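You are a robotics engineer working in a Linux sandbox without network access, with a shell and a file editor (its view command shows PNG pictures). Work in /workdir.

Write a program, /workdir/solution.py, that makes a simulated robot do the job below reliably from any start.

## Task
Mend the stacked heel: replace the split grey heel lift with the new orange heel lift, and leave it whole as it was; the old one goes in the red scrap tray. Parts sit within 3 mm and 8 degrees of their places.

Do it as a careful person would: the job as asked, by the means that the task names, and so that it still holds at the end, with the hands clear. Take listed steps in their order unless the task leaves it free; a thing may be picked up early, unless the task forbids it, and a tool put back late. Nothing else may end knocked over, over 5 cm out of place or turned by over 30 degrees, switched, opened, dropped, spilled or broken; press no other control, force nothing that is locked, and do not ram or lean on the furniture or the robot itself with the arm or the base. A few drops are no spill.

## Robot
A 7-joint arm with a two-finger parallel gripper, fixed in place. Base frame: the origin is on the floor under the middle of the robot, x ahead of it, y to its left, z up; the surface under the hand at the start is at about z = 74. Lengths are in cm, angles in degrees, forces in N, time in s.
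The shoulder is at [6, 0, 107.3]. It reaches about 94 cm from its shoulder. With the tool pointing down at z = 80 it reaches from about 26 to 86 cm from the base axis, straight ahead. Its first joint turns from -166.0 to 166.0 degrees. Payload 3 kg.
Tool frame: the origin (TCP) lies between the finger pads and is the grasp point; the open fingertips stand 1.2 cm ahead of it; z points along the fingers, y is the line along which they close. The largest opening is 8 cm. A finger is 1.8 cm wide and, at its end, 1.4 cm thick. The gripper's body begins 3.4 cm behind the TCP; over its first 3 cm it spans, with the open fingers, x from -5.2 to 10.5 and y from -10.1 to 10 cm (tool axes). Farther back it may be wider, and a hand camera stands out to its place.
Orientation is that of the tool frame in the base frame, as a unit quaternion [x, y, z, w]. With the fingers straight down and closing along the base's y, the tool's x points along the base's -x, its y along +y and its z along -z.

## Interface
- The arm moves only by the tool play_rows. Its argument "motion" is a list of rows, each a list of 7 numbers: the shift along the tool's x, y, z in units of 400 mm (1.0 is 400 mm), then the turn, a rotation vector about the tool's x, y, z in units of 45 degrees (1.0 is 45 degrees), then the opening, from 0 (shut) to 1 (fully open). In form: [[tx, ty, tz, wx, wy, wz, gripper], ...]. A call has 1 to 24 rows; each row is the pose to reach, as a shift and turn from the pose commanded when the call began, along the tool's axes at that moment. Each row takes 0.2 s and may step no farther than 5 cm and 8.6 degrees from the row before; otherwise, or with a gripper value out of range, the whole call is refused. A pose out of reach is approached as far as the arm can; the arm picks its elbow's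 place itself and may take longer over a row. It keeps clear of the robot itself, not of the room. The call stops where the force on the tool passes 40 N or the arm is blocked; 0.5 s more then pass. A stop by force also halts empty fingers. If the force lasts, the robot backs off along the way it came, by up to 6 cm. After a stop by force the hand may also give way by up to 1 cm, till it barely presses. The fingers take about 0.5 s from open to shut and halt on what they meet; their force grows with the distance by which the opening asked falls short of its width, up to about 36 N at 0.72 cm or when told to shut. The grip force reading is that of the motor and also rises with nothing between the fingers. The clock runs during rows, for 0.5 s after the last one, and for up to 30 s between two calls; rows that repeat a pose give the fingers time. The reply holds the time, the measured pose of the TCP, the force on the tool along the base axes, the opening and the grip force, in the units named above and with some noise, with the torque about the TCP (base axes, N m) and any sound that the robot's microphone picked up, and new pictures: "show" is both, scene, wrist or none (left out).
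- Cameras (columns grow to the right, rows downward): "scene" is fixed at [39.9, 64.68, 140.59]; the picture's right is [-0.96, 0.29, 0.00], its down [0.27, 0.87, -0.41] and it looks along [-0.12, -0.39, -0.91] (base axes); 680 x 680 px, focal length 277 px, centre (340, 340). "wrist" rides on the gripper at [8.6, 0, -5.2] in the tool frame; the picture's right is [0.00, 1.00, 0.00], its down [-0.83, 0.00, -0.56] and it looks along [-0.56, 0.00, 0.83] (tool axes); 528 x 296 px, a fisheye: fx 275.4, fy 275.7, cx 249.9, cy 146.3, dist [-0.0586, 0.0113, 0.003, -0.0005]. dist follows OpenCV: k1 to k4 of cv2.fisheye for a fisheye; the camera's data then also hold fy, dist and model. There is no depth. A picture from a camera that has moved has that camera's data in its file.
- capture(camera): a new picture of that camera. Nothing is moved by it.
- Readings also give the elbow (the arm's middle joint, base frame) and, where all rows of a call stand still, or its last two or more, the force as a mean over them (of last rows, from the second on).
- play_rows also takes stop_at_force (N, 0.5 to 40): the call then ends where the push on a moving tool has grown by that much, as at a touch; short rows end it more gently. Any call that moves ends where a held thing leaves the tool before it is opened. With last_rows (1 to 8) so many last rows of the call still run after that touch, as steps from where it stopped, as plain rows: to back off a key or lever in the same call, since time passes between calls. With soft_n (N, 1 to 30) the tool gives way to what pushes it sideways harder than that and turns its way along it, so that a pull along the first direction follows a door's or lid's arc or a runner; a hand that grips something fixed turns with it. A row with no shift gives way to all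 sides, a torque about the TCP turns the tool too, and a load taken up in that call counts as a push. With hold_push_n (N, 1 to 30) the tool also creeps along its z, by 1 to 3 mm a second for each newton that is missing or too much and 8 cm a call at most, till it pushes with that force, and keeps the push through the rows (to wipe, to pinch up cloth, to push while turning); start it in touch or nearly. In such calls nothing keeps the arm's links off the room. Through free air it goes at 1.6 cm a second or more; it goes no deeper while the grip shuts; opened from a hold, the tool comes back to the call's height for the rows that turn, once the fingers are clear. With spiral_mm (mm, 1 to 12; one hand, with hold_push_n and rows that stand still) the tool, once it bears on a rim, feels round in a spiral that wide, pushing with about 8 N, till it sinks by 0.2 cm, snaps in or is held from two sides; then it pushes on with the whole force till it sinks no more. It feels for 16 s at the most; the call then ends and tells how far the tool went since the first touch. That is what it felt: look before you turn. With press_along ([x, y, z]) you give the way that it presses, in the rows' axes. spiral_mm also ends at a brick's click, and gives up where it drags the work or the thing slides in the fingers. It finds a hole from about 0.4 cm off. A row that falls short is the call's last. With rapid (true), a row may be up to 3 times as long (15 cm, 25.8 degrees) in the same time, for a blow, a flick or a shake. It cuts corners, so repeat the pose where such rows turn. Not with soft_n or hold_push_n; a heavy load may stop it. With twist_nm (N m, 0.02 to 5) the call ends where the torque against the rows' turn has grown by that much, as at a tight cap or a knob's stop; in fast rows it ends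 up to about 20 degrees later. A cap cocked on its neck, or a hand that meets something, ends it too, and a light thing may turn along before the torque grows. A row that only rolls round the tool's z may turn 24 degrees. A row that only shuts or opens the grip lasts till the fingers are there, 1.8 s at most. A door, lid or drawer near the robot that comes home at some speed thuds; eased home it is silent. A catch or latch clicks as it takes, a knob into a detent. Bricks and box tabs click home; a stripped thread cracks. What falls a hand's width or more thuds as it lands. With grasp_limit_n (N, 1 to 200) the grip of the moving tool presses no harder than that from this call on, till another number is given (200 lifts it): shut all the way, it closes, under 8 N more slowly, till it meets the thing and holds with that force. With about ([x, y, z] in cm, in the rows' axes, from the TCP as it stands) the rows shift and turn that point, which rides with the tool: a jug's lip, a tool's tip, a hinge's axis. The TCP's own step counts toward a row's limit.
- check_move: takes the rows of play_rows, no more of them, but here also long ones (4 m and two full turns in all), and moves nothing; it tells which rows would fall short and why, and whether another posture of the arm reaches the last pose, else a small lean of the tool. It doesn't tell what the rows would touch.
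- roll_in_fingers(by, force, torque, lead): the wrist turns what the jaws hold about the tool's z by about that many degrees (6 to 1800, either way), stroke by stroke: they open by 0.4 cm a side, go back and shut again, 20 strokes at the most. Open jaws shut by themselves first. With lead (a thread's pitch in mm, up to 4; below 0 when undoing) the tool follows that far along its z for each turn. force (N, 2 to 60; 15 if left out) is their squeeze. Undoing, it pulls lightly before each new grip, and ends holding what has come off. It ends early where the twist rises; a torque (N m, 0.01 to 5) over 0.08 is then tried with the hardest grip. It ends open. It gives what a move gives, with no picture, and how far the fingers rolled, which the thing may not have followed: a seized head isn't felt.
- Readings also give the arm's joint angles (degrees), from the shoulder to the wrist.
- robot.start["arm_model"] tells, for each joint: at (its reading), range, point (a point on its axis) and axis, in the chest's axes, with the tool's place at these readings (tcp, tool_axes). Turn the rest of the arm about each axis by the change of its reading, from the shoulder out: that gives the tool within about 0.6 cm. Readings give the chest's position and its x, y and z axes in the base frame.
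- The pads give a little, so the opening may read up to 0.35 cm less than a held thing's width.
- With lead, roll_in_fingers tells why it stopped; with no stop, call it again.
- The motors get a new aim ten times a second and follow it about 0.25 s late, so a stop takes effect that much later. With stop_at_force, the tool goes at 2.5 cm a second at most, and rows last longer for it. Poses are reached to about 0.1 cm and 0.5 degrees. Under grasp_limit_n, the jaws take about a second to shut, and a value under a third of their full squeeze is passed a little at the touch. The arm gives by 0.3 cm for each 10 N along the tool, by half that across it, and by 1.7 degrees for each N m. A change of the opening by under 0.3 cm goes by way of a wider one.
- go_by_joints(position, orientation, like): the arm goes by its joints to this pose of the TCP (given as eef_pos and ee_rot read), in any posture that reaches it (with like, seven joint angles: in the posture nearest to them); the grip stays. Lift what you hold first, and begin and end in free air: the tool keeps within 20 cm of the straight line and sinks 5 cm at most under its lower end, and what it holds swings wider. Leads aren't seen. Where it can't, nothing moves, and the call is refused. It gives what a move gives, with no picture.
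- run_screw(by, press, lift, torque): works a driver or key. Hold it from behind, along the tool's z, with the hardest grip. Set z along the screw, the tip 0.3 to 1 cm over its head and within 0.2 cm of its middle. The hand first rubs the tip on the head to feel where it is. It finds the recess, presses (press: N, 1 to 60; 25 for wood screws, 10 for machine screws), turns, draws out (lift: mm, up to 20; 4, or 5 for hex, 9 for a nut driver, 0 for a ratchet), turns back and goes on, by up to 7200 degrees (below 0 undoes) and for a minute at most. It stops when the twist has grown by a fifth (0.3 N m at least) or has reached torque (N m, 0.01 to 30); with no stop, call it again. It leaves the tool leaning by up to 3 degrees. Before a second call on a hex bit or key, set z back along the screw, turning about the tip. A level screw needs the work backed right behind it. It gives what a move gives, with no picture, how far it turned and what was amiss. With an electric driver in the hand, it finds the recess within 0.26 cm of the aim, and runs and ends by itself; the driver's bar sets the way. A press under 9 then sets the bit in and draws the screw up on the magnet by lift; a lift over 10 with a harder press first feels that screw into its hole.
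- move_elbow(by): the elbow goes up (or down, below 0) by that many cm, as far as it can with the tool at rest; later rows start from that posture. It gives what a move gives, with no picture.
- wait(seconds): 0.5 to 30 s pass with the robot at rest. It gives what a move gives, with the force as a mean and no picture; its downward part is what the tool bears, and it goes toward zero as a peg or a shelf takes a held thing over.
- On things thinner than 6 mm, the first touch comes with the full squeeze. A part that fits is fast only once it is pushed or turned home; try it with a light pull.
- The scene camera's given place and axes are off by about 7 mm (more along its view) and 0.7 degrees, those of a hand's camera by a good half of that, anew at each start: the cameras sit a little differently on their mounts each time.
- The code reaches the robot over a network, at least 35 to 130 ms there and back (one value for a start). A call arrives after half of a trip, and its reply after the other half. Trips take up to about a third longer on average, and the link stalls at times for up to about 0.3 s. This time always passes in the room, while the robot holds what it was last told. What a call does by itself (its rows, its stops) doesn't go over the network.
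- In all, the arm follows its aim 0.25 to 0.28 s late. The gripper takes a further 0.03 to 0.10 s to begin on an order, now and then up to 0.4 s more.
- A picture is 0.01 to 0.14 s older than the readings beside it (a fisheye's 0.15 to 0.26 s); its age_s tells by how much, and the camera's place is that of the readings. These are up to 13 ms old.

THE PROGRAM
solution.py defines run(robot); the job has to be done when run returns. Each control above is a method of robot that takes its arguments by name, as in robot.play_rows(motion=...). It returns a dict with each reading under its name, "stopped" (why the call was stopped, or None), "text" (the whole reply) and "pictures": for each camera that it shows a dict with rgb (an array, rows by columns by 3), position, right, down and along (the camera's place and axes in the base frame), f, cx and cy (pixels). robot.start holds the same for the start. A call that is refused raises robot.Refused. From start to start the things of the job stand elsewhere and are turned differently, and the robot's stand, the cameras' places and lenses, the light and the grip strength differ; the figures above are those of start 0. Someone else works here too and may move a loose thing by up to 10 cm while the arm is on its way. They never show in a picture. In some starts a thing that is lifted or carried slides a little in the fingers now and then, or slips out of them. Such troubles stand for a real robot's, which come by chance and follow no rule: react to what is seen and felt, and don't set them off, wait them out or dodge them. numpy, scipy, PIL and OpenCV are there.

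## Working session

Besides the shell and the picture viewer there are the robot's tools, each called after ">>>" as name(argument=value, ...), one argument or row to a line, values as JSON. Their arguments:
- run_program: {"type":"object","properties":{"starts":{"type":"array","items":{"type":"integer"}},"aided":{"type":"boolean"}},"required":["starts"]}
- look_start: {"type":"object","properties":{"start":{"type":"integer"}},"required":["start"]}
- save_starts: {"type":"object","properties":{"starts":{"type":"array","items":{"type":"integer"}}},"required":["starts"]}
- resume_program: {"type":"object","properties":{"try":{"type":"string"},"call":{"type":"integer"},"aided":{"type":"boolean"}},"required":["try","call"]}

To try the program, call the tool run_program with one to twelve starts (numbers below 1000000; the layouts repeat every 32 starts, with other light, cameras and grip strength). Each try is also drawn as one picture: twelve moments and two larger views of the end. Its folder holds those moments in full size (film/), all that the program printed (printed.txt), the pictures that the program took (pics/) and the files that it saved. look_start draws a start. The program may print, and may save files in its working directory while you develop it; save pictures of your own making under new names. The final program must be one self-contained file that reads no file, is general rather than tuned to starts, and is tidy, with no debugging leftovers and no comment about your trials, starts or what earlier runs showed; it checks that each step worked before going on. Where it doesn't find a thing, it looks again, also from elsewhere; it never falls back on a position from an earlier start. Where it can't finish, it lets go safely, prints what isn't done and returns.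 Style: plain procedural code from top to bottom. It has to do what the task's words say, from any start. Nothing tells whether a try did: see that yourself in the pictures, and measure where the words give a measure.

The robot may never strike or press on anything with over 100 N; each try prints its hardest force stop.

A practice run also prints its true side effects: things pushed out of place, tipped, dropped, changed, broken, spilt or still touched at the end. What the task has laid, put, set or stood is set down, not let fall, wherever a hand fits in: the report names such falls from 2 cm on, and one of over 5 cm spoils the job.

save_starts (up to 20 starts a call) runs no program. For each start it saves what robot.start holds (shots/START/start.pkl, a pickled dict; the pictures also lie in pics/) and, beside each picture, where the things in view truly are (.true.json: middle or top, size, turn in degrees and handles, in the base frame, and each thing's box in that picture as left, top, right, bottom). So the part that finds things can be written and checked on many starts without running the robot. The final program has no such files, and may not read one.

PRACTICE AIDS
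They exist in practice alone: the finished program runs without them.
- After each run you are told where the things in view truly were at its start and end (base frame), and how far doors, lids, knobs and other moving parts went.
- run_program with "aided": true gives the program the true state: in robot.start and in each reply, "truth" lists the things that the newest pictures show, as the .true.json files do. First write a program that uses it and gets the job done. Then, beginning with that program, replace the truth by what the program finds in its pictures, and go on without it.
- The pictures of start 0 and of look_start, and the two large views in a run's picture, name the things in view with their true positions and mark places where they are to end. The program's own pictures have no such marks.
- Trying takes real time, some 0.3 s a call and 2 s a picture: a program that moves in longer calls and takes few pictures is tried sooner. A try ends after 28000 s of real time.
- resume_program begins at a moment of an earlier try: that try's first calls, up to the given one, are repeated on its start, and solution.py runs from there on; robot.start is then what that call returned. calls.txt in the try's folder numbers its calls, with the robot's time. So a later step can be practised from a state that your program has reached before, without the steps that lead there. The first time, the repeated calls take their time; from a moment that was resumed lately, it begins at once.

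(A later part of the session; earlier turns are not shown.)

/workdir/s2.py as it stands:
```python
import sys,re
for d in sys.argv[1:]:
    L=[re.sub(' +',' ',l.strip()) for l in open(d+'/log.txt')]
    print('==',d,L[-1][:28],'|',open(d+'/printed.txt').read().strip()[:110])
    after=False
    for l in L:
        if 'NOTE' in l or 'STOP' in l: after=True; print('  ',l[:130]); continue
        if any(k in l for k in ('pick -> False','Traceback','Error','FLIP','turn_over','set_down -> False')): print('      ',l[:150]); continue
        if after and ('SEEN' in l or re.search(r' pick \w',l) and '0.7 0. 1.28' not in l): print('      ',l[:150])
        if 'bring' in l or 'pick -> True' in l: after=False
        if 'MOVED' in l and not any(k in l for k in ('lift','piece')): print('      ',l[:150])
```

>>> run_program(
  starts=[8,10,11,2,5,14,17,19,23,26,29,31],
  aided=true,
)

```text
start 8: the program ran to its end; ended at 788 s after 429 calls; force stops 0; side effects: hl worn was dropped, not set down; picture: runs/016_start8/film.png
truly, at the start (base frame, cm): beige heel lift middle [40.4, 60.2, 86.3], turned 45.0 degrees; new orange heel lift middle [58.1, 53.9, 76.0], turned 45.0 degrees; brown heel lift middle [40.5, 60.3, 87.7], turned 45.0 degrees; cream heel lift middle [40.5, 60.3, 88.4], turned 45.0 degrees; rubber top piece middle [40.6, 60.4, 89.3], turned 45.0 degrees; split grey heel lift middle [40.5, 60.3, 87.0], turned 45.0 degrees; scrap top [67.3, 46.1, 75.3], turned -45.0 degrees; heeling stand middle [46.8, 66.6, 82.1], turned 45.0 degrees
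truly, at the end (base frame, cm): beige heel lift middle [40.4, 60.3, 86.3], turned 45.0 degrees; new orange heel lift middle [40.4, 60.3, 87.0], turned 45.0 degrees; brown heel lift middle [40.5, 60.3, 87.7], turned 45.0 degrees; cream heel lift middle [40.6, 60.4, 88.4], turned 44.0 degrees; rubber top piece middle [40.6, 60.4, 89.3], turned 45.0 degrees; split grey heel lift middle [66.0, 46.8, 75.6], turned -43.0 degrees; scrap top [67.3, 46.1, 75.3], turned -45.0 degrees; heeling stand middle [46.8, 66.6, 82.1], turned 45.0 degrees; heel board middle [46.8, 66.6, 74.8], turned -45.0 degrees; red scrap tray middle [67.3, 46.1, 76.3], turned -45.0 degrees; heel leaflet middle [69.3, 83.5, 87.3], turned -43.0 degrees
The heel is mended and the split lift is in the scrap tray.

start 10: the program ran to its end; ended at 675 s after 377 calls; force stops 0; side effects: none; picture: runs/016_start10/film.png
truly, at the start (base frame, cm): beige heel lift middle [33.3, 67.3, 86.3], turned 45.0 degrees; new orange heel lift middle [51.1, 61.0, 76.0], turned 45.0 degrees; brown heel lift middle [33.4, 67.4, 87.7], turned 45.0 degrees; cream heel lift middle [33.5, 67.4, 88.4], turned 45.0 degrees; rubber top piece middle [33.5, 67.5, 89.3], turned 45.0 degrees; split grey heel lift middle [33.4, 67.3, 87.0], turned 45.0 degrees; scrap top [60.2, 53.2, 75.3], turned -45.0 degrees
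truly, at the end (base frame, cm): beige heel lift middle [33.4, 67.3, 86.3], turned 48.0 degrees; new orange heel lift middle [33.4, 67.4, 87.0], turned 45.0 degrees; brown heel lift middle [33.5, 67.4, 87.7], turned 45.0 degrees; cream heel lift middle [33.5, 67.5, 88.4], turned 45.0 degrees; rubber top piece middle [33.5, 67.5, 89.3], turned 45.0 degrees; split grey heel lift middle [59.8, 53.5, 75.6], turned -46.0 degrees; scrap top [60.2, 53.2, 75.3], turned -45.0 degrees; heeling stand middle [39.7, 73.7, 82.1], turned 45.0 degrees; heel board middle [39.7, 73.7, 74.8], turned -45.0 degrees; heel leaflet middle [61.8, 89.6, 87.3], turned -44.0 degrees; red scrap tray middle [60.2, 53.2, 76.3], turned -45.0 degrees
The heel is mended and the split lift is in the scrap tray.

start 11: the program ran to its end; ended at 301 s after 150 calls; force stops 0; side effects: none; picture: runs/016_start11/film.png
truly, at the start (base frame, cm): beige heel lift middle [40.4, 46.1, 86.3], turned 45.0 degrees; new orange heel lift middle [58.1, 39.8, 76.0], turned 45.0 degrees; brown heel lift middle [40.5, 46.2, 87.7], turned 45.0 degrees; cream heel lift middle [40.5, 46.2, 88.4], turned 45.0 degrees; rubber top piece middle [40.6, 46.2, 89.3], turned 45.0 degrees; split grey heel lift middle [40.5, 46.1, 87.0], turned 45.0 degrees; scrap top [67.3, 32.0, 75.3], turned -45.0 degrees; heeling stand middle [46.8, 52.5, 82.1], turned 45.0 degrees; heel board middle [46.8, 52.5, 74.8], turned -45.0 degrees
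truly, at the end (base frame, cm): beige heel lift middle [40.4, 46.1, 86.3], turned 45.0 degrees; new orange heel lift middle [58.1, 39.8, 76.0], turned 45.0 degrees; brown heel lift middle [40.5, 46.2, 87.7], turned 45.0 degrees; cream heel lift middle [40.5, 46.2, 88.4], turned 45.0 degrees; rubber top piece middle [13.4, 55.3, 76.4], turned 152.0 degrees; split grey heel lift middle [40.4, 46.1, 87.0], turned 45.0 degrees; scrap top [67.3, 32.0, 75.3], turned -45.0 degrees; red scrap tray middle [67.3, 32.0, 76.3], turned -45.0 degrees
Stopped: the rubber part was not found. Not done: take off the rubber, cream and brown parts; scrap the grey lift; stack the orange, brown, cream and rubber parts; press the rubber home.

start 2: the program ran to its end; ended at 837 s after 458 calls; force stops 0; side effects: none; picture: runs/016_start2/film.png
truly, at the start (base frame, cm): beige heel lift middle [36.9, 56.7, 86.3], turned 45.0 degrees; new orange heel lift middle [54.6, 50.4, 76.0], turned 45.0 degrees; brown heel lift middle [36.9, 56.8, 87.7], turned 45.0 degrees; cream heel lift middle [37.0, 56.8, 88.4], turned 45.0 degrees; rubber top piece middle [37.0, 56.9, 89.3], turned 45.0 degrees; split grey heel lift middle [36.9, 56.7, 87.0], turned 45.0 degrees; scrap top [63.8, 42.6, 75.3], turned -45.0 degrees
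truly, at the end (base frame, cm): beige heel lift middle [36.9, 56.8, 86.3], turned 45.0 degrees; new orange heel lift middle [36.9, 56.8, 87.0], turned 45.0 degrees; brown heel lift middle [37.0, 56.7, 87.7], turned 45.0 degrees; cream heel lift middle [37.0, 56.8, 88.4], turned 45.0 degrees; rubber top piece middle [37.1, 56.9, 89.3], turned 45.0 degrees; split grey heel lift middle [63.1, 43.2, 75.6], turned -45.0 degrees; scrap top [63.8, 42.6, 75.3], turned -45.0 degrees; heeling stand middle [43.3, 63.1, 82.1], turned 45.0 degrees; heel board middle [43.3, 63.1, 74.8], turned -45.0 degrees; red scrap tray middle [63.8, 42.6, 76.3], turned -45.0 degrees; heel leaflet middle [63.5, 81.6, 87.3], turned -49.0 degrees
The heel is mended and the split lift is in the scrap tray.

start 5: the program ran to its end; ended at 679 s after 359 calls; force stops 0; side effects: none; picture: runs/016_start5/film.png
truly, at the start (base frame, cm): beige heel lift middle [33.3, 67.3, 86.3], turned 45.0 degrees; new orange heel lift middle [51.1, 61.0, 76.0], turned 45.0 degrees; brown heel lift middle [33.4, 67.4, 87.7], turned 45.0 degrees; cream heel lift middle [33.5, 67.4, 88.4], turned 45.0 degrees; rubber top piece middle [33.5, 67.5, 89.3], turned 45.0 degrees; split grey heel lift middle [33.4, 67.3, 87.0], turned 45.0 degrees; scrap top [60.2, 53.2, 75.3], turned -45.0 degrees
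truly, at the end (base frame, cm): beige heel lift middle [33.3, 67.4, 86.3], turned 45.0 degrees; new orange heel lift middle [33.4, 67.4, 87.0], turned 45.0 degrees; brown heel lift middle [33.4, 67.4, 87.7], turned 45.0 degrees; cream heel lift middle [33.4, 67.5, 88.4], turned 45.0 degrees; rubber top piece middle [33.5, 67.5, 89.3], turned 45.0 degrees; split grey heel lift middle [59.9, 53.4, 75.6], turned -44.0 degrees; scrap top [60.3, 53.2, 75.3], turned -45.0 degrees; heeling stand middle [39.7, 73.7, 82.1], turned 45.0 degrees; heel board middle [39.7, 73.7, 74.8], turned -45.0 degrees; red scrap tray middle [60.3, 53.2, 76.3], turned -45.0 degrees; heel leaflet middle [62.2, 89.8, 87.3], turned -49.0 degrees
The heel is mended and the split lift is in the scrap tray.

start 14: the program ran to its end; ended at 633 s after 350 calls; force stops 0; side effects: none; picture: runs/016_start14/film.png
truly, at the start (base frame, cm): beige heel lift middle [76.2, 24.0, 86.3], turned 0.0 degrees; new orange heel lift middle [84.2, 7.0, 76.0], turned 0.0 degrees; brown heel lift middle [76.3, 24.0, 87.7], turned 0.0 degrees; cream heel lift middle [76.4, 24.0, 88.4], turned 0.0 degrees; rubber top piece middle [76.4, 24.0, 89.3], turned 0.0 degrees; split grey heel lift middle [76.2, 24.0, 87.0], turned 0.0 degrees; scrap top [85.2, -5.0, 75.3], turned -90.0 degrees
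truly, at the end (base frame, cm): beige heel lift middle [76.1, 23.9, 86.3], turned 0.0 degrees; new orange heel lift middle [76.3, 23.9, 87.0], turned 0.0 degrees; brown heel lift middle [76.3, 24.0, 87.7], turned 0.0 degrees; cream heel lift middle [76.4, 24.0, 88.4], turned 0.0 degrees; rubber top piece middle [76.4, 24.0, 89.3], turned 0.0 degrees; split grey heel lift middle [84.9, -4.7, 75.6], turned -90.0 degrees; scrap top [85.2, -5.0, 75.3], turned -90.0 degrees; heeling stand middle [85.2, 24.0, 82.1], turned 0.0 degrees; heel board middle [85.2, 24.0, 74.8], turned -90.0 degrees; red scrap tray middle [85.2, -5.0, 76.3], turned -90.0 degrees; heel leaflet middle [113.4, 30.4, 87.3], turned -90.0 degrees
The heel is mended and the split lift is in the scrap tray.

start 17: the program ran to its end; ended at 586 s after 339 calls; force stops 0; side effects: none; picture: runs/016_start17/film.png
truly, at the start (base frame, cm): beige heel lift middle [40.4, 60.2, 86.3], turned 45.0 degrees; new orange heel lift middle [58.1, 53.9, 76.0], turned 45.0 degrees; brown heel lift middle [40.5, 60.3, 87.7], turned 45.0 degrees; cream heel lift middle [40.5, 60.3, 88.4], turned 45.0 degrees; rubber top piece middle [40.6, 60.4, 89.3], turned 45.0 degrees; split grey heel lift middle [40.5, 60.3, 87.0], turned 45.0 degrees; scrap top [67.3, 46.1, 75.3], turned -45.0 degrees
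truly, at the end (base frame, cm): beige heel lift middle [40.5, 60.2, 86.3], turned 45.0 degrees; new orange heel lift middle [40.5, 60.3, 87.0], turned 45.0 degrees; brown heel lift middle [40.5, 60.4, 87.7], turned 45.0 degrees; cream heel lift middle [40.6, 60.4, 88.4], turned 45.0 degrees; rubber top piece middle [40.6, 60.4, 89.3], turned 45.0 degrees; split grey heel lift middle [66.8, 46.1, 75.6], turned -44.0 degrees; scrap top [67.3, 46.1, 75.3], turned -45.0 degrees; heeling stand middle [46.8, 66.6, 82.1], turned 45.0 degrees; heel board middle [46.8, 66.6, 74.8], turned -45.0 degrees; red scrap tray middle [67.3, 46.1, 76.3], turned -45.0 degrees; heel leaflet middle [71.1, 82.2, 87.3], turned -44.0 degrees
The heel is mended and the split lift is in the scrap tray.

start 19: the program ran to its end; ended at 635 s after 352 calls; force stops 0; side effects: none; picture: runs/016_start19/film.png
truly, at the start (base frame, cm): beige heel lift middle [36.9, 63.8, 86.3], turned 45.0 degrees; new orange heel lift middle [54.6, 57.4, 76.0], turned 45.0 degrees; brown heel lift middle [37.0, 63.8, 87.7], turned 45.0 degrees; cream heel lift middle [37.0, 63.9, 88.4], turned 45.0 degrees; rubber top piece middle [37.1, 63.9, 89.3], turned 45.0 degrees; split grey heel lift middle [36.9, 63.8, 87.0], turned 45.0 degrees; scrap top [63.8, 49.6, 75.3], turned -45.0 degrees
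truly, at the end (base frame, cm): beige heel lift middle [36.9, 63.8, 86.3], turned 45.0 degrees; new orange heel lift middle [37.0, 63.8, 87.0], turned 45.0 degrees; brown heel lift middle [36.9, 63.9, 87.7], turned 45.0 degrees; cream heel lift middle [37.0, 63.9, 88.4], turned 45.0 degrees; rubber top piece middle [37.1, 63.9, 89.3], turned 45.0 degrees; split grey heel lift middle [63.3, 50.0, 75.6], turned -45.0 degrees; scrap top [63.8, 49.6, 75.3], turned -45.0 degrees; heeling stand middle [43.3, 70.1, 82.1], turned 45.0 degrees; heel board middle [43.3, 70.1, 74.8], turned -45.0 degrees; red scrap tray middle [63.8, 49.6, 76.3], turned -45.0 degrees; heel leaflet middle [63.8, 87.5, 87.3], turned -41.0 degrees
The heel is mended and the split lift is in the scrap tray.

start 23: the program ran to its end; ended at 610 s after 344 calls; force stops 0; side effects: none; picture: runs/016_start23/film.png
truly, at the start (base frame, cm): beige heel lift middle [26.3, 60.2, 86.3], turned 45.0 degrees; new orange heel lift middle [44.0, 53.9, 76.0], turned 45.0 degrees; brown heel lift middle [26.4, 60.3, 87.7], turned 45.0 degrees; cream heel lift middle [26.4, 60.3, 88.4], turned 45.0 degrees; rubber top piece middle [26.4, 60.4, 89.3], turned 45.0 degrees; split grey heel lift middle [26.3, 60.3, 87.0], turned 45.0 degrees; scrap top [53.2, 46.1, 75.3], turned -45.0 degrees; red scrap tray middle [53.2, 46.1, 76.3], turned -45.0 degrees
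truly, at the end (base frame, cm): beige heel lift middle [26.2, 60.3, 86.3], turned 45.0 degrees; new orange heel lift middle [26.3, 60.3, 87.0], turned 45.0 degrees; brown heel lift middle [26.3, 60.3, 87.7], turned 45.0 degrees; cream heel lift middle [26.5, 60.4, 88.4], turned 45.0 degrees; rubber top piece middle [26.5, 60.4, 89.3], turned 45.0 degrees; split grey heel lift middle [52.7, 46.3, 75.6], turned -45.0 degrees; scrap top [53.2, 46.1, 75.3], turned -45.0 degrees; heeling stand middle [32.7, 66.6, 82.1], turned 45.0 degrees; heel board middle [32.7, 66.6, 74.8], turned -45.0 degrees; red scrap tray middle [53.2, 46.1, 76.3], turned -45.0 degrees; heel leaflet middle [56.2, 81.1, 87.3], turned -42.0 degrees
The heel is mended and the split lift is in the scrap tray.

start 26: the program ran to its end; ended at 716 s after 401 calls; force stops 1, the hardest at 40 N; side effects: none; picture: runs/016_start26/film.png
truly, at the start (base frame, cm): beige heel lift middle [40.4, 60.2, 86.3], turned 45.0 degrees; new orange heel lift middle [58.1, 53.9, 76.0], turned 45.0 degrees; brown heel lift middle [40.5, 60.3, 87.7], turned 45.0 degrees; cream heel lift middle [40.5, 60.3, 88.4], turned 45.0 degrees; rubber top piece middle [40.6, 60.4, 89.3], turned 45.0 degrees; split grey heel lift middle [40.5, 60.3, 87.0], turned 45.0 degrees; scrap top [67.3, 46.1, 75.3], turned -45.0 degrees; heeling stand middle [46.8, 66.6, 82.1], turned 45.0 degrees
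truly, at the end (base frame, cm): beige heel lift middle [40.4, 60.2, 86.3], turned 45.0 degrees; new orange heel lift middle [40.5, 60.2, 87.0], turned 45.0 degrees; brown heel lift middle [40.6, 60.3, 87.7], turned 45.0 degrees; cream heel lift middle [40.6, 60.4, 88.4], turned 45.0 degrees; rubber top piece middle [40.6, 60.4, 89.3], turned 45.0 degrees; split grey heel lift middle [66.9, 46.2, 75.6], turned -45.0 degrees; scrap top [67.3, 46.1, 75.3], turned -45.0 degrees; heeling stand middle [46.8, 66.6, 82.1], turned 45.0 degrees; heel board middle [46.8, 66.6, 74.8], turned -45.0 degrees; red scrap tray middle [67.3, 46.1, 76.3], turned -45.0 degrees; heel leaflet middle [62.1, 89.3, 87.3], turned -41.0 degrees
The heel is mended and the split lift is in the scrap tray.

start 29: the program ran to its end; ended at 588 s after 316 calls; force stops 0; side effects: none; picture: runs/016_start29/film.png
truly, at the start (base frame, cm): beige heel lift middle [76.2, 24.0, 86.3], turned 0.0 degrees; new orange heel lift middle [84.2, 7.0, 76.0], turned 0.0 degrees; brown heel lift middle [76.3, 24.0, 87.7], turned 0.0 degrees; cream heel lift middle [76.3, 24.0, 88.4], turned 0.0 degrees; rubber top piece middle [76.4, 24.0, 89.3], turned 0.0 degrees; split grey heel lift middle [76.2, 24.0, 87.0], turned 0.0 degrees; scrap top [85.2, -5.0, 75.3], turned -90.0 degrees
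truly, at the end (base frame, cm): beige heel lift middle [76.2, 24.1, 86.3], turned 0.0 degrees; new orange heel lift middle [76.3, 24.1, 87.0], turned 1.0 degrees; brown heel lift middle [76.3, 24.0, 87.7], turned -4.0 degrees; cream heel lift middle [76.4, 24.0, 88.4], turned 0.0 degrees; rubber top piece middle [76.4, 24.0, 89.3], turned 0.0 degrees; split grey heel lift middle [85.1, -4.8, 75.6], turned -90.0 degrees; scrap top [85.2, -5.0, 75.3], turned -90.0 degrees; heeling stand middle [85.2, 24.0, 82.1], turned 0.0 degrees; heel board middle [85.2, 24.0, 74.8], turned -90.0 degrees; red scrap tray middle [85.2, -5.0, 76.3], turned -90.0 degrees; heel leaflet middle [113.5, 26.8, 87.3], turned -87.0 degrees
The heel is mended and the split lift is in the scrap tray.

start 31: the program ran to its end; ended at 679 s after 367 calls; force stops 0; side effects: none; picture: runs/016_start31/film.png
truly, at the start (base frame, cm): beige heel lift middle [33.3, 53.2, 86.3], turned 45.0 degrees; new orange heel lift middle [51.1, 46.9, 76.0], turned 45.0 degrees; brown heel lift middle [33.4, 53.2, 87.7], turned 45.0 degrees; cream heel lift middle [33.5, 53.3, 88.4], turned 45.0 degrees; rubber top piece middle [33.5, 53.3, 89.3], turned 45.0 degrees; split grey heel lift middle [33.4, 53.2, 87.0], turned 45.0 degrees; scrap top [60.2, 39.1, 75.3], turned -45.0 degrees
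truly, at the end (base frame, cm): beige heel lift middle [33.4, 53.2, 86.3], turned 45.0 degrees; new orange heel lift middle [33.3, 53.3, 87.0], turned 45.0 degrees; brown heel lift middle [33.4, 53.4, 87.7], turned 45.0 degrees; cream heel lift middle [33.4, 53.3, 88.4], turned 45.0 degrees; rubber top piece middle [33.5, 53.3, 89.3], turned 45.0 degrees; split grey heel lift middle [59.8, 39.3, 75.6], turned -45.0 degrees; scrap top [60.2, 39.1, 75.3], turned -45.0 degrees; heeling stand middle [39.7, 59.6, 82.1], turned 45.0 degrees; heel board middle [39.7, 59.6, 74.8], turned -45.0 degrees; red scrap tray middle [60.2, 39.1, 76.3], turned -45.0 degrees; heel leaflet middle [60.4, 78.3, 87.3], turned -48.0 degrees
The heel is mended and the split lift is in the scrap tray.
```

```bash
cd /workdir; python s2.py runs/016_start11 runs/016_start8 runs/016_start26 runs/016_start29; grep -n "" runs/016_start11/log.txt | sed -n 15,80p | cut -c1-190
```

```text
== runs/016_start11 300.9 END real 771 s heel [4 | Stopped: the rubber part was not found. Not done: take off the rubber, cream and brown parts; scrap the grey l
   85.8 STOP stopped in row 12: the held thing left the tool; the commanded pose is now the measured one [38.59, 31.48, 91.95] 0.03
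== runs/016_start8 788.1 END real 1464 s heel [ | The heel is mended and the split lift is in the scrap tray.
   127.1 NOTE drop cream [-11.12 8.16 2.8 0.23 -0.15 0.06]
       158.7 SEEN cream [ -8.88 6.71 -14.51 -6.75 6.36 1.6 ] err [-0. 0.07 0.43 0.05] tilt 0
   226.2 NOTE drop grey [ 8.49 -29.31 2.84 -90.18 -0.04 -0.11]
       254.8 SEEN grey [ 8.49 -27.65 -13.28 -88.52 -1.63 -7.09] err [ 0.05 -0.05 0.36 -0.72] tilt 0
   287.8 NOTE drop orange [ 4.45 -7.88 2.93 0.13 -0.19 0.17]
       315.4 SEEN orange [ 5.51 -11.31 -13.94 0.36 0. 0. ] err [ 0.07 -0.03 0.1 0.15] tilt 0
       315.4 pick orange [-0.07 0. 1.28 90. 0. 0. ] 5.92 gap 0.54
   338.6 NOTE drop orange [-11.37 -18.77 3.08 90.03 0.06 -0.15]
       366.4 SEEN orange [ -8.06 -17.41 -14.49 -2.31 -1.2 -7.23] err [ 0.06 -0. 0.45 -1.52] tilt 0
       384.8 pick -> False
       419.9 SEEN orange [ -8.07 -20.82 -14.55 -2.66 -4.4 -7.66] err [ 0.17 -0.02 0.39 -1.86] tilt 0
       441.6 pick -> False
       490.9 SEEN orange [ -8.2 -23.56 -14.47 -3.55 -7.17 -8.43] err [ 0.18 -0.06 0.47 -2.76] tilt 0
       490.9 pick orange [ 1.1 -0. 1.44 180. -12. 0. ] 5.40 gap 0.42
       508.1 pick -> False
       548.2 SEEN orange [ -8.71 -25.9 -14.82 -5.83 0. 0. ] err [-0.06 -0.01 0.12 -0.04] tilt 0
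       548.2 pick orange [ -0.25 0. 1.47 180. 15. 0. ] 5.42 gap 0.55
   561.9 NOTE drop orange [ -9.11 -25.87 -8.04 174.35 14.98 0.08]
       592.9 SEEN orange [ -8.63 -25.83 -14.81 -3.49 0. 0. ] err [-0.05 -0. 0.13 0.31] tilt 0
== runs/016_start26 716.1 END real 1390 s heel [ | The heel is mended and the split lift is in the scrap tray.
   87.9 NOTE drop rubber [-9.78 -7.45 2.81 0.25 0.09 -0.21]
       98.0 FLIP [-0.44 -0.55] 180
       115.3 FLIP [-0.59 -0.6 ] 180
       115.3 SEEN rubber [ -4.73 -5.45 -13.98 179.92 0. 0. ] err [ 0.04 0.01 0.06 -0.2 ] tilt 180
   132.3 NOTE drop cream [-5.16 -4.14 2.8 0.4 -0.04 -0.51]
       157.7 SEEN cream [-11.35 -8.25 -14.66 -64.32 -1.36 -7.13] err [-0.02 -0.05 0.26 -0.43] tilt 180
   301.6 NOTE drop brown [-13.23 10.06 2.92 -0.22 -0.09 0.21]
       327.2 SEEN brown [-13.98 10.04 -14.82 -0.33 0. 0. ] err [ 0.08 0.01 0.1 -0.44] tilt 0
   348.0 NOTE drop brown [ 0.75 -0.02 2.82 -0.11 0.06 0.15]
       379.3 SEEN brown [ -2.68 7.28 -13.94 19.73 0. 0. ] err [-0.02 -0. 0.08 0.62] tilt 0
       379.3 pick brown [ -0.01 0.37 1.53 -90. -22. -0. ] 5.80 gap 0.51
   402.2 NOTE drop brown [-14.47 10.37 -5.59 -46.22 -22.14 0.26]
       431.9 SEEN brown [-14.17 10.02 -14.83 44.7 0. 0. ] err [ 0.02 -0.03 0.09 -0.41] tilt 0
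       570.6 FLIP [-0.75 -0.66] 180
       583.9 turn_over
   669.8 STOP stopped in row 1: the force on the tool passed its limit at 40 N (the readings are from after the stop); the c [37.54, 
       679.3 SEEN rubber [-14.1 -10.01 -14.82 0.08 0. 0. ] err [-0.05 -0.02 0.12 -0.03] tilt 0
== runs/016_start29 588.1 END real 1242 s heel [ | The heel is mended and the split lift is in the scrap tray.
   260.5 NOTE drop orange [ 0.7 -0.01 2.23 0.22 -0.23 0.11]
       307.6 SEEN orange [ 0.01 -0.29 -0.18 15.63 18.25 16.52] err [-0.12 0.12 0.04 -0.36] tilt 24
       307.6 pick orange [ -0.25 0. 1.47 180. 15. 0. ] 5.42 gap 0.45
   422.4 NOTE drop brown [0.7 0.05 2.09 0.45 0. 0. ]
       462.6 SEEN brown [-0.02 0.01 -1.42 -3.72 0. 0. ] err [-0.02 -0. 0.1 0.29] tilt 0
   524.7 NOTE drop rubber [-13.08 -9.97 2.99 -0.92 0.23 0.34]
       544.3 SEEN rubber [-13.76 -9.87 -14.81 -0.56 0. 0. ] err [0.04 0.02 0.13 0.45] tilt 0
15:  44.4    feel_top -> 0.14
16:  44.4  find_tray
17:  46.4    spot_tray v10 -> [  8.7  -28.57 -13.95  89.98   0.     0.  ]
18:  46.4  search orange
19:  51.0    fit v11 orange [  9.03 -17.47 -13.63  11.3    0.     0.  ] 0.87 orange [-0.24  0.39  0.5 ] err [ 1.06 -0.49 -0.41 11.35] 0
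20:  57.8    fit v13 orange [  8.03 -16.97 -13.3   -0.04   0.     0.  ] 0.89 orange [0.03 0.4  0.5 ] err [ 0.06  0.   -0.08  0.01] 0
21:  57.8    fit v13+ orange [  7.97 -17.   -13.19   0.19  -0.05  -1.06] 0.80 orange [0.03 0.4  0.5 ] err [ 0.   -0.02  0.03  0.24] 0
22:  57.8  bring rubber park is_aside
23:  57.8    sight rubber
24:  68.1      fit v14 rubber [-0.    0.01 -0.01  0.    0.    0.  ] 0.97 rubber [-1.95 -0.16 -0.23] err [0.02 0.08 0.03 0.05] 0
25:  68.1      holes [0.02 0.02] 0
26:  68.1    SEEN rubber [-0.    0.01 -0.01  0.    0.    0.  ] err [0.02 0.08 0.03 0.05] tilt 0
27:  68.1    pick rubber [0.7  0.   1.28 0.   0.   0.  ] 4.70 gap 0.04
28:  77.5    lower free left 0.16 [ 0.9  -0.07  1.44  0.13  0.    0.  ] [0.5, 0.7, -0.2]
29:  80.8    shut 4.63 [ 0.7  -0.03  1.28 -0.28  0.11  0.04] [-0.7, -1.2, 1.3]
30:  81.9    heard: pop
31:  81.9    pick -> True
32:  81.9    park
33:  85.8      heard: thud
34:  85.8      STOP stopped in row 12: the held thing left the tool; the commanded pose is now the measured one [38.59, 31.48, 91.95] 0.03
35:  87.2    sight rubber
36:  87.2      search rubber
37:  90.0        fit v15 rubber [-11.98  26.32 -13.69 -72.9    0.     0.  ] 0.47 rubber [-1.99 -0.06 -0.15] err [   0.56   -0.91   -0.75 -179.85] 90
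38:  90.0        fit v15 rubber [-12.49  26.77 -13.39 -72.23  29.7  -25.94] 0.62 rubber [-1.95 -0.07 -0.13] err [   1.13   -0.55   -0.45 -179.18] 90
39:  90.0        fit v15 rubber [   4.1    -2.44  -13.82 -179.52    0.      0.  ] 0.41 rubber [-1.51 -0.19 -0.11] err [-31.64  -7.9   -0.88  73.54] 90
40:  90.0        fit v15 rubber [  4.29  -2.57 -13.56 179.38  -3.32   7.8 ] 0.41 rubber [-1.49 -0.21 -0.11] err [-31.82  -8.05  -0.62  72.43] 90
41:  90.0        fit v15 rubber [  17.55   -1.85  -14.02 -167.22    0.      0.  ] 0.62 rubber [-1.47 -0.16 -0.08] err [-35.   -20.94  -1.08  85.83] 90
42:  90.0        fit v15 rubber [  17.69   -1.82  -13.98 -169.62   -2.15   -6.13] 0.64 rubber [-1.48 -0.14 -0.04] err [-35.01 -21.08  -1.04  83.43] 90
43:  99.1        fit v16 rubber [  3.06  -1.66 -14.38 -86.98   0.     0.  ] 0.31 rubber [-1.53 -0.23 -0.13] err [-30.6   -7.14  -1.44 166.07] 90
44:  99.1        fit v16 rubber [  3.02  -1.6  -14.29 -86.34   7.74  -4.15] 0.36 rubber [-1.53 -0.23 -0.14] err [-30.53  -7.11  -1.35 166.71] 90
45:  99.1        fit v16 rubber [-12.75  26.7  -13.78 -50.17   0.     0.  ] 0.40 grey [-1.37 -0.   -0.05] err [   1.15   -0.28   -0.84 -157.12] 90
46:  99.1        fit v16 rubber [-11.49  28.61 -14.8   78.82   0.     0.  ] 0.36 rubber [-1.86 -0.02 -0.06] err [  2.6   -2.04  -1.86 -28.13] 90
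47:  99.1        fit v16 rubber [-12.21  28.71 -14.79  78.55 -19.01  45.83] 0.90 rubber [-1.87 -0.06 -0.18] err [  2.91  -1.39  -1.85 -28.4 ] 90
48: 107.7        fit v17 rubber [-11.8   26.39 -14.01  73.44   0.     0.  ] 0.64 rubber [-2.09 -0.12 -0.19] err [  0.57  -1.1   -1.07 -33.51] 90
49: 107.7        fit v17 rubber [-11.84  26.47 -13.86  72.48 -10.17   8.8 ] 0.66 rubber [-2.09 -0.12 -0.19] err [  0.66  -1.08  -0.92 -34.47] 90
50: 107.7        fit v17 rubber [  2.59  -2.87 -15.44   1.64   0.     0.  ] 0.55 rubber [-1.35 -0.25 -0.12] err [ -31.62   -6.34   -2.5  -105.31] 90
51: 107.7        fit v17 rubber [  2.59  -2.86 -15.56  -0.19   2.46   1.59] 0.57 rubber [-1.35 -0.25 -0.12] err [ -31.61   -6.34   -2.62 -107.14] 90
52: 107.7        fit v17 rubber [-10.89  27.26 -14.99  72.85   0.     0.  ] 0.62 rubber [-2.1  -0.13 -0.19] err [  1.14  -2.23  -2.05 -34.1 ] 90
53: 107.7        fit v17 rubber [-10.95  27.29 -14.86  74.24 -10.01   5.25] 0.71 rubber [-2.1  -0.13 -0.2 ] err [  1.18  -2.17  -1.92 -32.71] 90
54: 117.5        fit v18 rubber [-13.87  25.37 -14.67  97.25   0.     0.  ] 0.68 cream [-0.16  0.   -0.04] err [ 0.2   1.17 -1.73 -9.7 ] 90
55: 121.8        fit v19 rubber [  2.94  -1.07 -13.95 -46.63   0.     0.  ] 0.31 rubber [-1.54 -0.22 -0.13] err [ -29.99   -7.19   -1.01 -153.58] 90
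56: 121.8        fit v19 rubber [  2.92  -1.17 -13.88 -45.81  -1.29   5.67] 0.31 rubber [-1.51 -0.21 -0.14] err [ -30.08   -7.14   -0.94 -152.76] 90
57: 121.8        fit v19 rubber [ 18.03  -1.13 -14.38  65.04   0.     0.  ] 0.34 rubber [-1.22 -0.21 -0.09] err [-34.45 -21.61  -1.44 -41.91] 90
58: 121.8        fit v19 rubber [ 18.05  -1.09 -14.37  66.61  -1.14   3.58] 0.36 rubber [-1.23 -0.21 -0.08] err [-34.42 -21.64  -1.43 -40.34] 90
59: 134.4        fit v21 rubber [-11.8   26.88 -13.47 -73.32   0.     0.  ] 0.40 rubber [-1.45 -0.02 -0.14] err [  1.04  -1.24  -0.53 179.73] 90
60: 134.4        fit v21 rubber [-12.38  26.19 -14.03 -67.02  10.65 -33.85] 0.59 rubber [-1.88 -0.07 -0.18] err [   0.55   -0.49   -1.09 -173.97] 90
61: 140.6        fit v22 rubber [  3.56  -2.01 -14.09 -11.31   0.     0.  ] 0.36 rubber [-1.6  -0.21 -0.13] err [ -31.07   -7.51   -1.15 -118.26] 90
62: 140.6        fit v22 rubber [  3.36  -2.04 -14.08 -10.62   1.4    1.09] 0.31 rubber [-1.66 -0.21 -0.14] err [ -31.04   -7.31   -1.14 -117.57] 90
63: 140.6        fit v22 rubber [ 16.46  -1.63 -13.28  66.01   0.     0.  ] 0.40 rubber [-1.27 -0.19 -0.09] err [-34.47 -19.96  -0.34 -40.94] 90
64: 140.6        fit v22 rubber [ 16.74  -1.78 -12.78  74.38  11.86   9.39] 0.53 rubber [-1.32 -0.2  -0.07] err [-34.69 -20.19   0.16 -32.57] 90
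65: 140.6        fit v22 rubber [ 10.55  -2.06 -13.9    1.72   0.     0.  ] 0.22 rubber [-1.26 -0.22 -0.13] err [ -33.16  -14.19   -0.96 -105.23] 90
66: 140.6        fit v22 rubber [ 10.26  -2.04 -14.02   1.31  -1.98   1.41] 0.22 rubber [-1.21 -0.22 -0.13] err [ -33.05  -13.92   -1.08 -105.64] 90
67: 150.6        fit v23 rubber [  4.12   1.   -13.54  16.69   0.     0.  ] 0.38 rubber [-1.34 -0.19 -0.1 ] err [-28.35  -8.93  -0.6  -90.26] 90
68: 150.6        fit v23 rubber [  4.14   0.95 -13.68  16.79   8.54  -0.53] 0.36 rubber [-1.56 -0.2  -0.12] err [-28.41  -8.93  -0.74 -90.16] 90
69: 163.6        fit v26 rubber [-11.62  25.81 -13.65 -50.04   0.     0.  ] 0.50 rubber [-2.16 -0.1  -0.21] err [  -0.04   -1.1    -0.71 -156.99] 90
70: 163.6        fit v26 rubber [-11.82  25.72 -13.79 -51.32   0.36 -10.88] 0.43 rubber [-2.16 -0.1  -0.21] err [  -0.07   -0.89   -0.85 -158.27] 90
71: 163.6        fit v26 rubber [-36.88   3.12 -13.46  93.74   0.     0.  ] 0.42 rubber [-1.31 -0.11 -0.26] err [-14.38  29.67  -0.52 -13.21] 90
72: 163.6        fit v26 rubber [-36.95   3.07 -13.38  92.92   0.94   2.41] 0.45 rubber [-1.31 -0.12 -0.26] err [-14.4   29.75  -0.44 -14.03] 90
73: 172.9        fit v28 rubber [-13.61  25.65 -14.17 -70.32   0.     0.  ] 0.50 cream [-0.52  0.   -0.01] err [   0.39    0.84   -1.23 -177.27] 90
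74: 179.2        fit v30 rubber [-11.41  25.44 -13.71 110.32   0.     0.  ] 0.53 rubber [-2.12 -0.08 -0.18] err [-0.45 -1.2  -0.77  3.37] 90
75: 179.2        fit v30 rubber [-11.66  25.33 -13.76  99.27  14.88   8.91] 0.98 rubber [-2.14 -0.11 -0.17] err [-0.48 -0.93 -0.82 -7.68] 90
76: 179.2        fit v30 rubber [-36.9    3.06 -13.47  95.3    0.     0.  ] 0.41 rubber [-1.29 -0.1  -0.25] err [-14.43  29.72  -0.53 -11.65] 90
77: 179.2        fit v30 rubber [-36.95   3.01 -13.4   94.48  -0.69   0.93] 0.39 rubber [-1.29 -0.11 -0.24] err [-14.46  29.77  -0.46 -12.47] 90
78: 188.1        fit v32 rubber [-13.19  25.58 -13.85 -85.36   0.     0.  ] 0.34 grey [-1.02 -0.01 -0.06] err [  0.2    0.47  -0.91 167.69] 90
79: 188.1        fit v32+ rubber [-12.36  24.94 -14.1  140.11 -38.16  49.71] 0.54 rubber [-1.78 -0.12 -0.22] err [-0.65 -0.14 -1.16 33.16] 90
80: 197.6        fit v33 rubber [-11.76  26.87 -13.44 -72.69   0.     0.  ] 0.45 rubber [-1.46 -0.01 -0.1 ] err [   1.02   -1.28   -0.5  -179.64] 90
```

View /workdir/runs/016_start11/film.png

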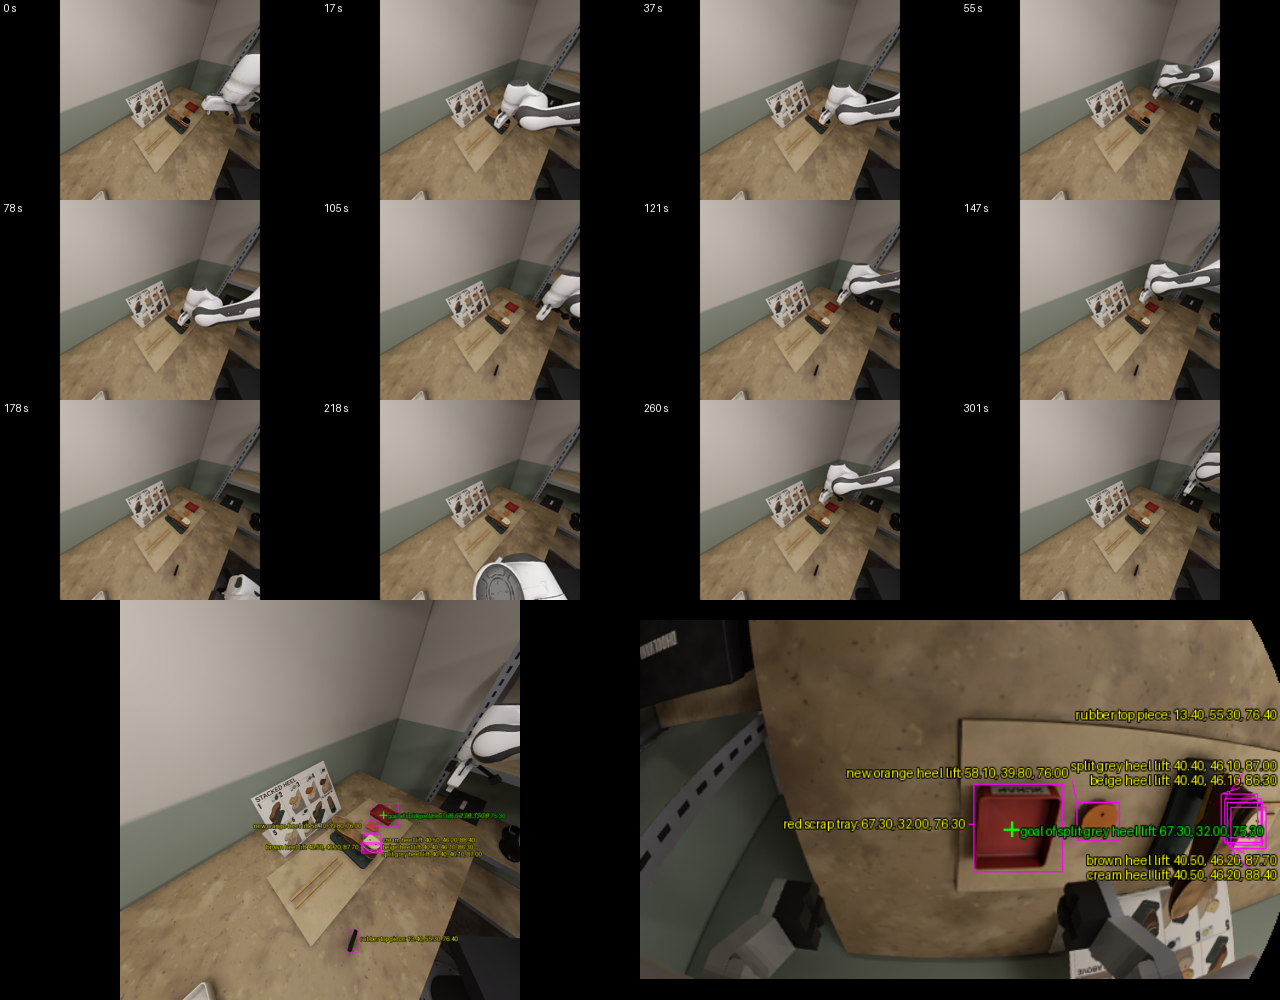

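```bash
cd /workdir && awk '$1>335 && $1<445' runs/016_start8/log.txt | sed 's/  */ /g' | cut -c1-170; echo; awk '$1>565 && $1<685' runs/016_start26/log.txt | sed 's/  */ /g'| cut -c1-200; echo; grep -h "SEEN" runs/016*/log.txt | sed 's/  */ /g' | awk '{ if (($8+0)^2+($9+0)^2+($10+0)^2>0) print }' | grep -v " 0\. 0\. \]" | cut -c1-130
```

```text
 338.6 MOVED new orange heel lift [52.3 56.1 90.7] [47. 42.2 74.3] 44.0 0
 338.6 heard: thud
 338.6 NOTE drop orange [-11.37 -18.77 3.08 90.03 0.06 -0.15]
 339.8 sight orange
 339.8 search orange
 344.6 fit v36 orange [ -7.82 -17.35 -14.74 -1.67 0. 0. ] 0.84 orange [-0.13 0.35 0.44] err [ 0.29 0.06 0.2 -0.88] 0
 351.0 fit v38 orange [ -8.02 -17.39 -14.58 -1.57 0. 0. ] 0.84 orange [-0.09 0.35 0.43] err [ 0.1 0.02 0.36 -0.78] 0
 351.0 fit v38+ orange [ -8.06 -17.41 -14.49 -2.31 -1.2 -7.23] 0.81 orange [-0.09 0.35 0.43] err [ 0.06 -0. 0.45 -1.52] 0
 366.4 fit v39 orange [ -8.09 -17.43 -14.86 0.93 -0.79 -7.28] 0.61 orange [-0.25 0.41 0.52] err [ 0.03 -0.02 0.08 1.73] 0
 366.4 SEEN orange [ -8.06 -17.41 -14.49 -2.31 -1.2 -7.23] err [ 0.06 -0. 0.45 -1.52] tilt 0
 366.4 pick orange [0.7 0. 1.28 0. 0. 0. ] 5.44 gap 0.28
 378.0 lower touch left 0.17 [ -7.29 -17.26 -13.03 -2.64 -1.4 -7.55] [-0.2, 0.8, 1.0]
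 381.9 MOVED new orange heel lift [47. 42.2 74.3] [49.3 39.7 74.3] 44.0 0
 381.9 shut 0.0 [ -7.34 -17.36 -12.95 -2.64 -1.4 -7.55] [-0.3, 0.2, -0.7]
 384.8 pick -> False
 384.8 sight orange
 389.7 fit v40 orange [ -8.25 -18.02 -14.92 2.8 -0.55 -7.3 ] 0.21 beige [-0.29 0.04 0.07] err [-0.05 2.78 0.02 3.6 ] 0
 389.7 search orange
 394.3 fit v41 orange [ -8.12 -20.78 -14.46 -0.28 0. 0. ] 0.76 orange [-0.18 0.37 0.45] err [0.12 0.03 0.48 0.52] 0
 394.3 fit v41 orange [ -8.06 -20.8 -14.83 0.43 -12.63 2.34] 0.88 orange [-0.18 0.37 0.46] err [0.18 0.01 0.11 1.22] 0
 402.6 fit v43 orange [ -8.16 -20.8 -14.35 -1.31 0. 0. ] 0.74 orange [-0.09 0.35 0.43] err [ 0.09 0. 0.59 -0.51] 0
 402.6 fit v43 orange [ -8.03 -20.81 -14.71 -2.46 -8.36 -7.07] 0.82 orange [-0.09 0.35 0.44] err [ 0.21 -0. 0.23 -1.67] 0
 402.6 fit v43+ orange [ -8.07 -20.82 -14.55 -2.66 -4.4 -7.66] 0.78 orange [-0.08 0.35 0.43] err [ 0.17 -0.02 0.39 -1.86] 0
 419.9 fit v44 orange [ -8.13 -20.84 -14.89 0.93 -3.91 -7.92] 0.65 orange [-0.25 0.41 0.52] err [ 0.11 -0.04 0.05 1.73] 0
 419.9 SEEN orange [ -8.07 -20.82 -14.55 -2.66 -4.4 -7.66] err [ 0.17 -0.02 0.39 -1.86] tilt 0
 419.9 pick orange [0.7 0. 1.28 0. 0. 0. ] 5.44 gap 0.16
 434.7 lower touch left 0.26 [ -7.45 -20.59 -12.98 -2.63 -4.47 -7.87] [0.3, 1.0, 0.1]
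 438.6 MOVED new orange heel lift [49.3 39.7 74.3] [51.1 37.7 74.3] 44.0 0
 438.6 shut 0.0 [ -7.51 -20.64 -12.94 -2.63 -4.47 -7.87] [-0.1, -0.4, 0.7]
 441.6 pick -> False
 441.6 sight orange

 570.6 fit v59 rubber [ -4.64 -5.49 -13.96 178.77 0. 0. ] 0.79 rubber [-1.48 -0.15 -0.24] err [-0.05 0.04 0.08 0.66] 180
 570.6 FLIP [-0.75 -0.66] 180
 570.6 SEEN rubber [ -4.64 -5.49 -13.96 178.77 0. 0. ] err [-0.05 0.04 0.08 0.66] tilt 180
 570.6 pick rubber [ 2. -0. 1.52 180. -20. 0. ] 4.70 gap 0.83
 579.9 lower free left -0.01 [ -6.61 -5.48 -12.46 -1.16 -20.04 0.15] [-0.6, -0.4, 0.2]
 581.4 shut 4.59 [ -6.63 -5.42 -12.5 -1.24 -20.21 -0.03] [-0.1, 0.1, -0.1]
 583.9 pick -> True
 583.9 turn_over
 590.6 clutter v60 [-14. -10. -14.85 0. 0. 0. ] -> 0.00
 599.3 lower touch left 2.08 [-11.55 -9.68 -9.98 -90.76 54.98 -0.39] [0.4, -0.2, 1.6]
 600.2 shut 4.64 [-11.55 -9.68 -9.98 -90.76 54.98 -0.39] [-0.3, 0.4, -0.1]
 605.1 MOVED rubber top piece [38.8 45.7 76.8] [41.9 42.5 75.4] -46.0 22
 606.2 MOVED rubber top piece [41.9 42.5 75.4] [42.1 42.3 74.4] -46.0 0
 607.7 sight rubber
 614.2 MOVED rubber top piece [42. 42.5 74.5] [36.8 50.6 74.4] -35.0 0
 614.2 fit v61 rubber [-11.59 -12.93 -14.85 -90.76 0. 0. ] 0.00 cream [-0.14 0.02 0.03] err [ 8.27 -3.57 0.09 -10.87] 0
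 614.2 search rubber
 620.8 fit v62 rubber [ -9.46 -4.2 -15. -79.14 0. 0. ] 0.98 rubber [-1.38 -0.14 -0.24] err [ 0.05 0.06 -0.06 0.75] 0
 626.2 fit v64 rubber [ -9.53 -4.21 -14.99 -79.13 0. 0. ] 0.98 rubber [-1.37 -0.14 -0.25] err [ 0.05 -0. -0.05 0.75] 0
 626.2 fit v64+ rubber [ -9.61 -4.23 -14.81 -79.59 -0.28 -3.49] 0.97 rubber [-1.37 -0.14 -0.25] err [ 0.05 -0.09 0.13 0.3 ] 0
 626.2 holes [0.01 0.02] 0
 643.5 fit v65 rubber [ -9.54 -4.18 -14.84 -79.15 0. 0. ] 1.00 rubber [-1.76 -0.15 -0.24] err [ 0.01 -0.02 0.1 0.74] 0
 643.5 holes [-0.02 0.03] 0
 643.5 SEEN rubber [ -9.54 -4.18 -14.84 -79.15 0. 0. ] err [ 0.01 -0.02 0.1 0.74] tilt 0
 643.5 pick rubber [ 0.09 -0. 1.28 90. 0. 0. ] 5.52 gap 0.54
 652.2 lower free left -0.04 [ -9.48 -4.32 -13.6 10.91 -0.11 0.2 ] [0.8, 0.6, 0.2]
 653.6 shut 5.5 [ -9.48 -4.33 -13.62 10.91 -0.11 0.2 ] [-0.2, 0.4, -0.4]
 654.8 pick -> True
 654.8 park
 661.5 fit v66 rubber H[ -0. 0.1 -1.18 -90.62 -0.41 -0.09] 1.00 rubber [-1.7 -0.12 -0.22] err [0.04 0.03 0.08 0.35] 0
 661.5 clutter v66 [-14. -10. -14.85 0. 0. 0. ] -> 0.00
 661.5 set_down [-14. -10. -14.85 0. 0. 0. ]
 667.0 lower free left -0.09 [-13.94 -9.85 -13.06 90.34 -0.1 0.66] [0.2, -0.8, -0.6]
 669.0 lower touch left 1.25 [-13.96 -9.98 -13.62 90.34 -0.04 0.51] [-1.0, 0.1, 1.4]
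 669.8 STOP stopped in row 1: the force on the tool passed its limit at 40 N (the readings are from after the stop); the c [37.54, 43.25, 75.35] 6.1
 671.2 set_down -> True
 671.2 sight rubber
 679.3 fit v67 rubber [-14.1 -10.01 -14.82 0.08 0. 0. ] 1.00 rubber [-1.87 -0.16 -0.22] err [-0.05 -0.02 0.12 -0.03] 0
 679.3 holes [-0. -0.01] 0
 679.3 SEEN rubber [-14.1 -10.01 -14.82 0.08 0. 0. ] err [-0.05 -0.02 0.12 -0.03] tilt 0
 679.3 pick rubber [0.7 0. 1.28 0. 0. 0. ] 4.70 gap 0.56

 145.0 SEEN cream [-11.38 6.52 -14.83 80.62 -1.91 6.29] err [-0.03 -0.05 0.11 0.74] tilt 0
 551.8 SEEN cream [-11.37 6.52 -14.82 80.77 -1.93 6.05] err [-0.04 -0.06 0.12 0.9 ] tilt 0
 163.9 SEEN cream [-13.85 10.08 -14.59 -0.46 7.22 1.75] err [ 0.01 -0.05 0.32 0.56] tilt 0
 555.0 SEEN cream [-13.87 10.12 -14.55 -0.53 7.56 1.84] err [-0. -0. 0.36 0.49] tilt 0
 469.6 SEEN cream [-13.93 9.95 -14.75 -4.06 5.21 0.95] err [ 0.06 -0.06 0.18 -0.25] tilt 0
 508.9 SEEN cream [-13.66 9.73 -14.52 -4.16 6.16 1.17] err [-0.02 -0.07 0.41 -0.36] tilt 0
 151.4 SEEN cream [-10.29 6.97 -14.56 0.26 7.4 1.55] err [-0.01 0.07 0.38 0.35] tilt 0
 556.3 SEEN cream [-10.34 7.02 -14.51 -0.27 7.59 1.49] err [-0.06 0.12 0.43 -0.17] tilt 0
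 207.4 SEEN cream [-11.29 13.87 -14.77 112.91 -0.03 4.16] err [-0.04 0.02 0.16 -0.85] tilt 180
 258.6 SEEN brown [ -8.13 -1.49 -14.64 -146.35 0.52 5.94] err [ 0.11 0.02 0.29 -1.12] tilt 180
 437.7 SEEN brown [ -8.09 -1.47 -14.74 -146.53 1.88 7.08] err [ 0.06 0.03 0.19 -1.29] tilt 180
 572.6 SEEN cream [-11.3 13.88 -14.76 112.84 -0.03 4.16] err [-0.03 0.02 0.17 -0.92] tilt 180
 622.4 SEEN cream [-10.01 11.71 -14.61 91.88 -1.73 6.65] err [-0. 0.03 0.32 1.11] tilt 180
 673.8 SEEN cream [-12.56 11.69 -14.65 90.82 -1.66 6.84] err [ 0.04 -0.03 0.28 0.06] tilt 180
 463.0 SEEN orange [-13.61 20.39 -14.64 -1.48 7.57 0.3 ] err [ 0. -0. 0.3 -0.53] tilt 0
 157.7 SEEN cream [-11.35 -8.25 -14.66 -64.32 -1.36 -7.13] err [-0.02 -0.05 0.26 -0.43] tilt 180
 496.5 SEEN cream [-11.19 -8.18 -14.94 -63.95 -1.1 -5.55] err [-0.01 0.12 -0.02 -0.07] tilt 180
 307.6 SEEN orange [ 0.01 -0.29 -0.18 15.63 18.25 16.52] err [-0.12 0.12 0.04 -0.36] tilt 24
 247.6 SEEN cream [-27.62 38.43 -14.67 -69.11 6.32 -4.97] err [ 0.32 -0.01 0.27 -1.31] tilt 180
 421.8 SEEN cream [-27.63 38.47 -14.68 -69.02 6.33 -4.96] err [ 0.28 -0. 0.26 -1.22] tilt 180
 474.2 SEEN cream [-30.01 37.92 -14.81 -65.33 6.19 -1.73] err [-0.05 0. 0.13 0.47] tilt 180
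 521.1 SEEN cream [-15.32 12.66 -14.51 -13.2 7.9 1.37] err [-0.11 0.07 0.43 -0.4 ] tilt 0
 564.0 SEEN cream [-15.19 12.7 -15.1 -13.06 3.92 2.65] err [ 0.1 0.07 -0.16 -0.26] tilt 0
 121.0 SEEN rubber [ -5.04 -5.3 -13.93 177.62 16.33 2. ] err [-0.06 0.01 0.12 -1.33] tilt 161
 485.2 SEEN rubber [ -5.01 -5.26 -13.93 179.36 17.62 -2.19] err [-0.09 -0.03 0.12 0.41] tilt 161
 545.4 SEEN rubber [ -5.39 -5.37 -14.01 178.07 15.85 -3.43] err [-0.14 -0.06 0.14 0.12] tilt 164
 158.7 SEEN cream [ -8.88 6.71 -14.51 -6.75 6.36 1.6 ] err [-0. 0.07 0.43 0.05] tilt 0
 254.8 SEEN grey [ 8.49 -27.65 -13.28 -88.52 -1.63 -7.09] err [ 0.05 -0.05 0.36 -0.72] tilt 0
 366.4 SEEN orange [ -8.06 -17.41 -14.49 -2.31 -1.2 -7.23] err [ 0.06 -0. 0.45 -1.52] tilt 0
 419.9 SEEN orange [ -8.07 -20.82 -14.55 -2.66 -4.4 -7.66] err [ 0.17 -0.02 0.39 -1.86] tilt 0
 490.9 SEEN orange [ -8.2 -23.56 -14.47 -3.55 -7.17 -8.43] err [ 0.18 -0.06 0.47 -2.76] tilt 0
 710.9 SEEN cream [ -8.88 6.69 -14.51 -6.96 6.19 1.87] err [-0. 0.05 0.43 -0.16] tilt 0
```

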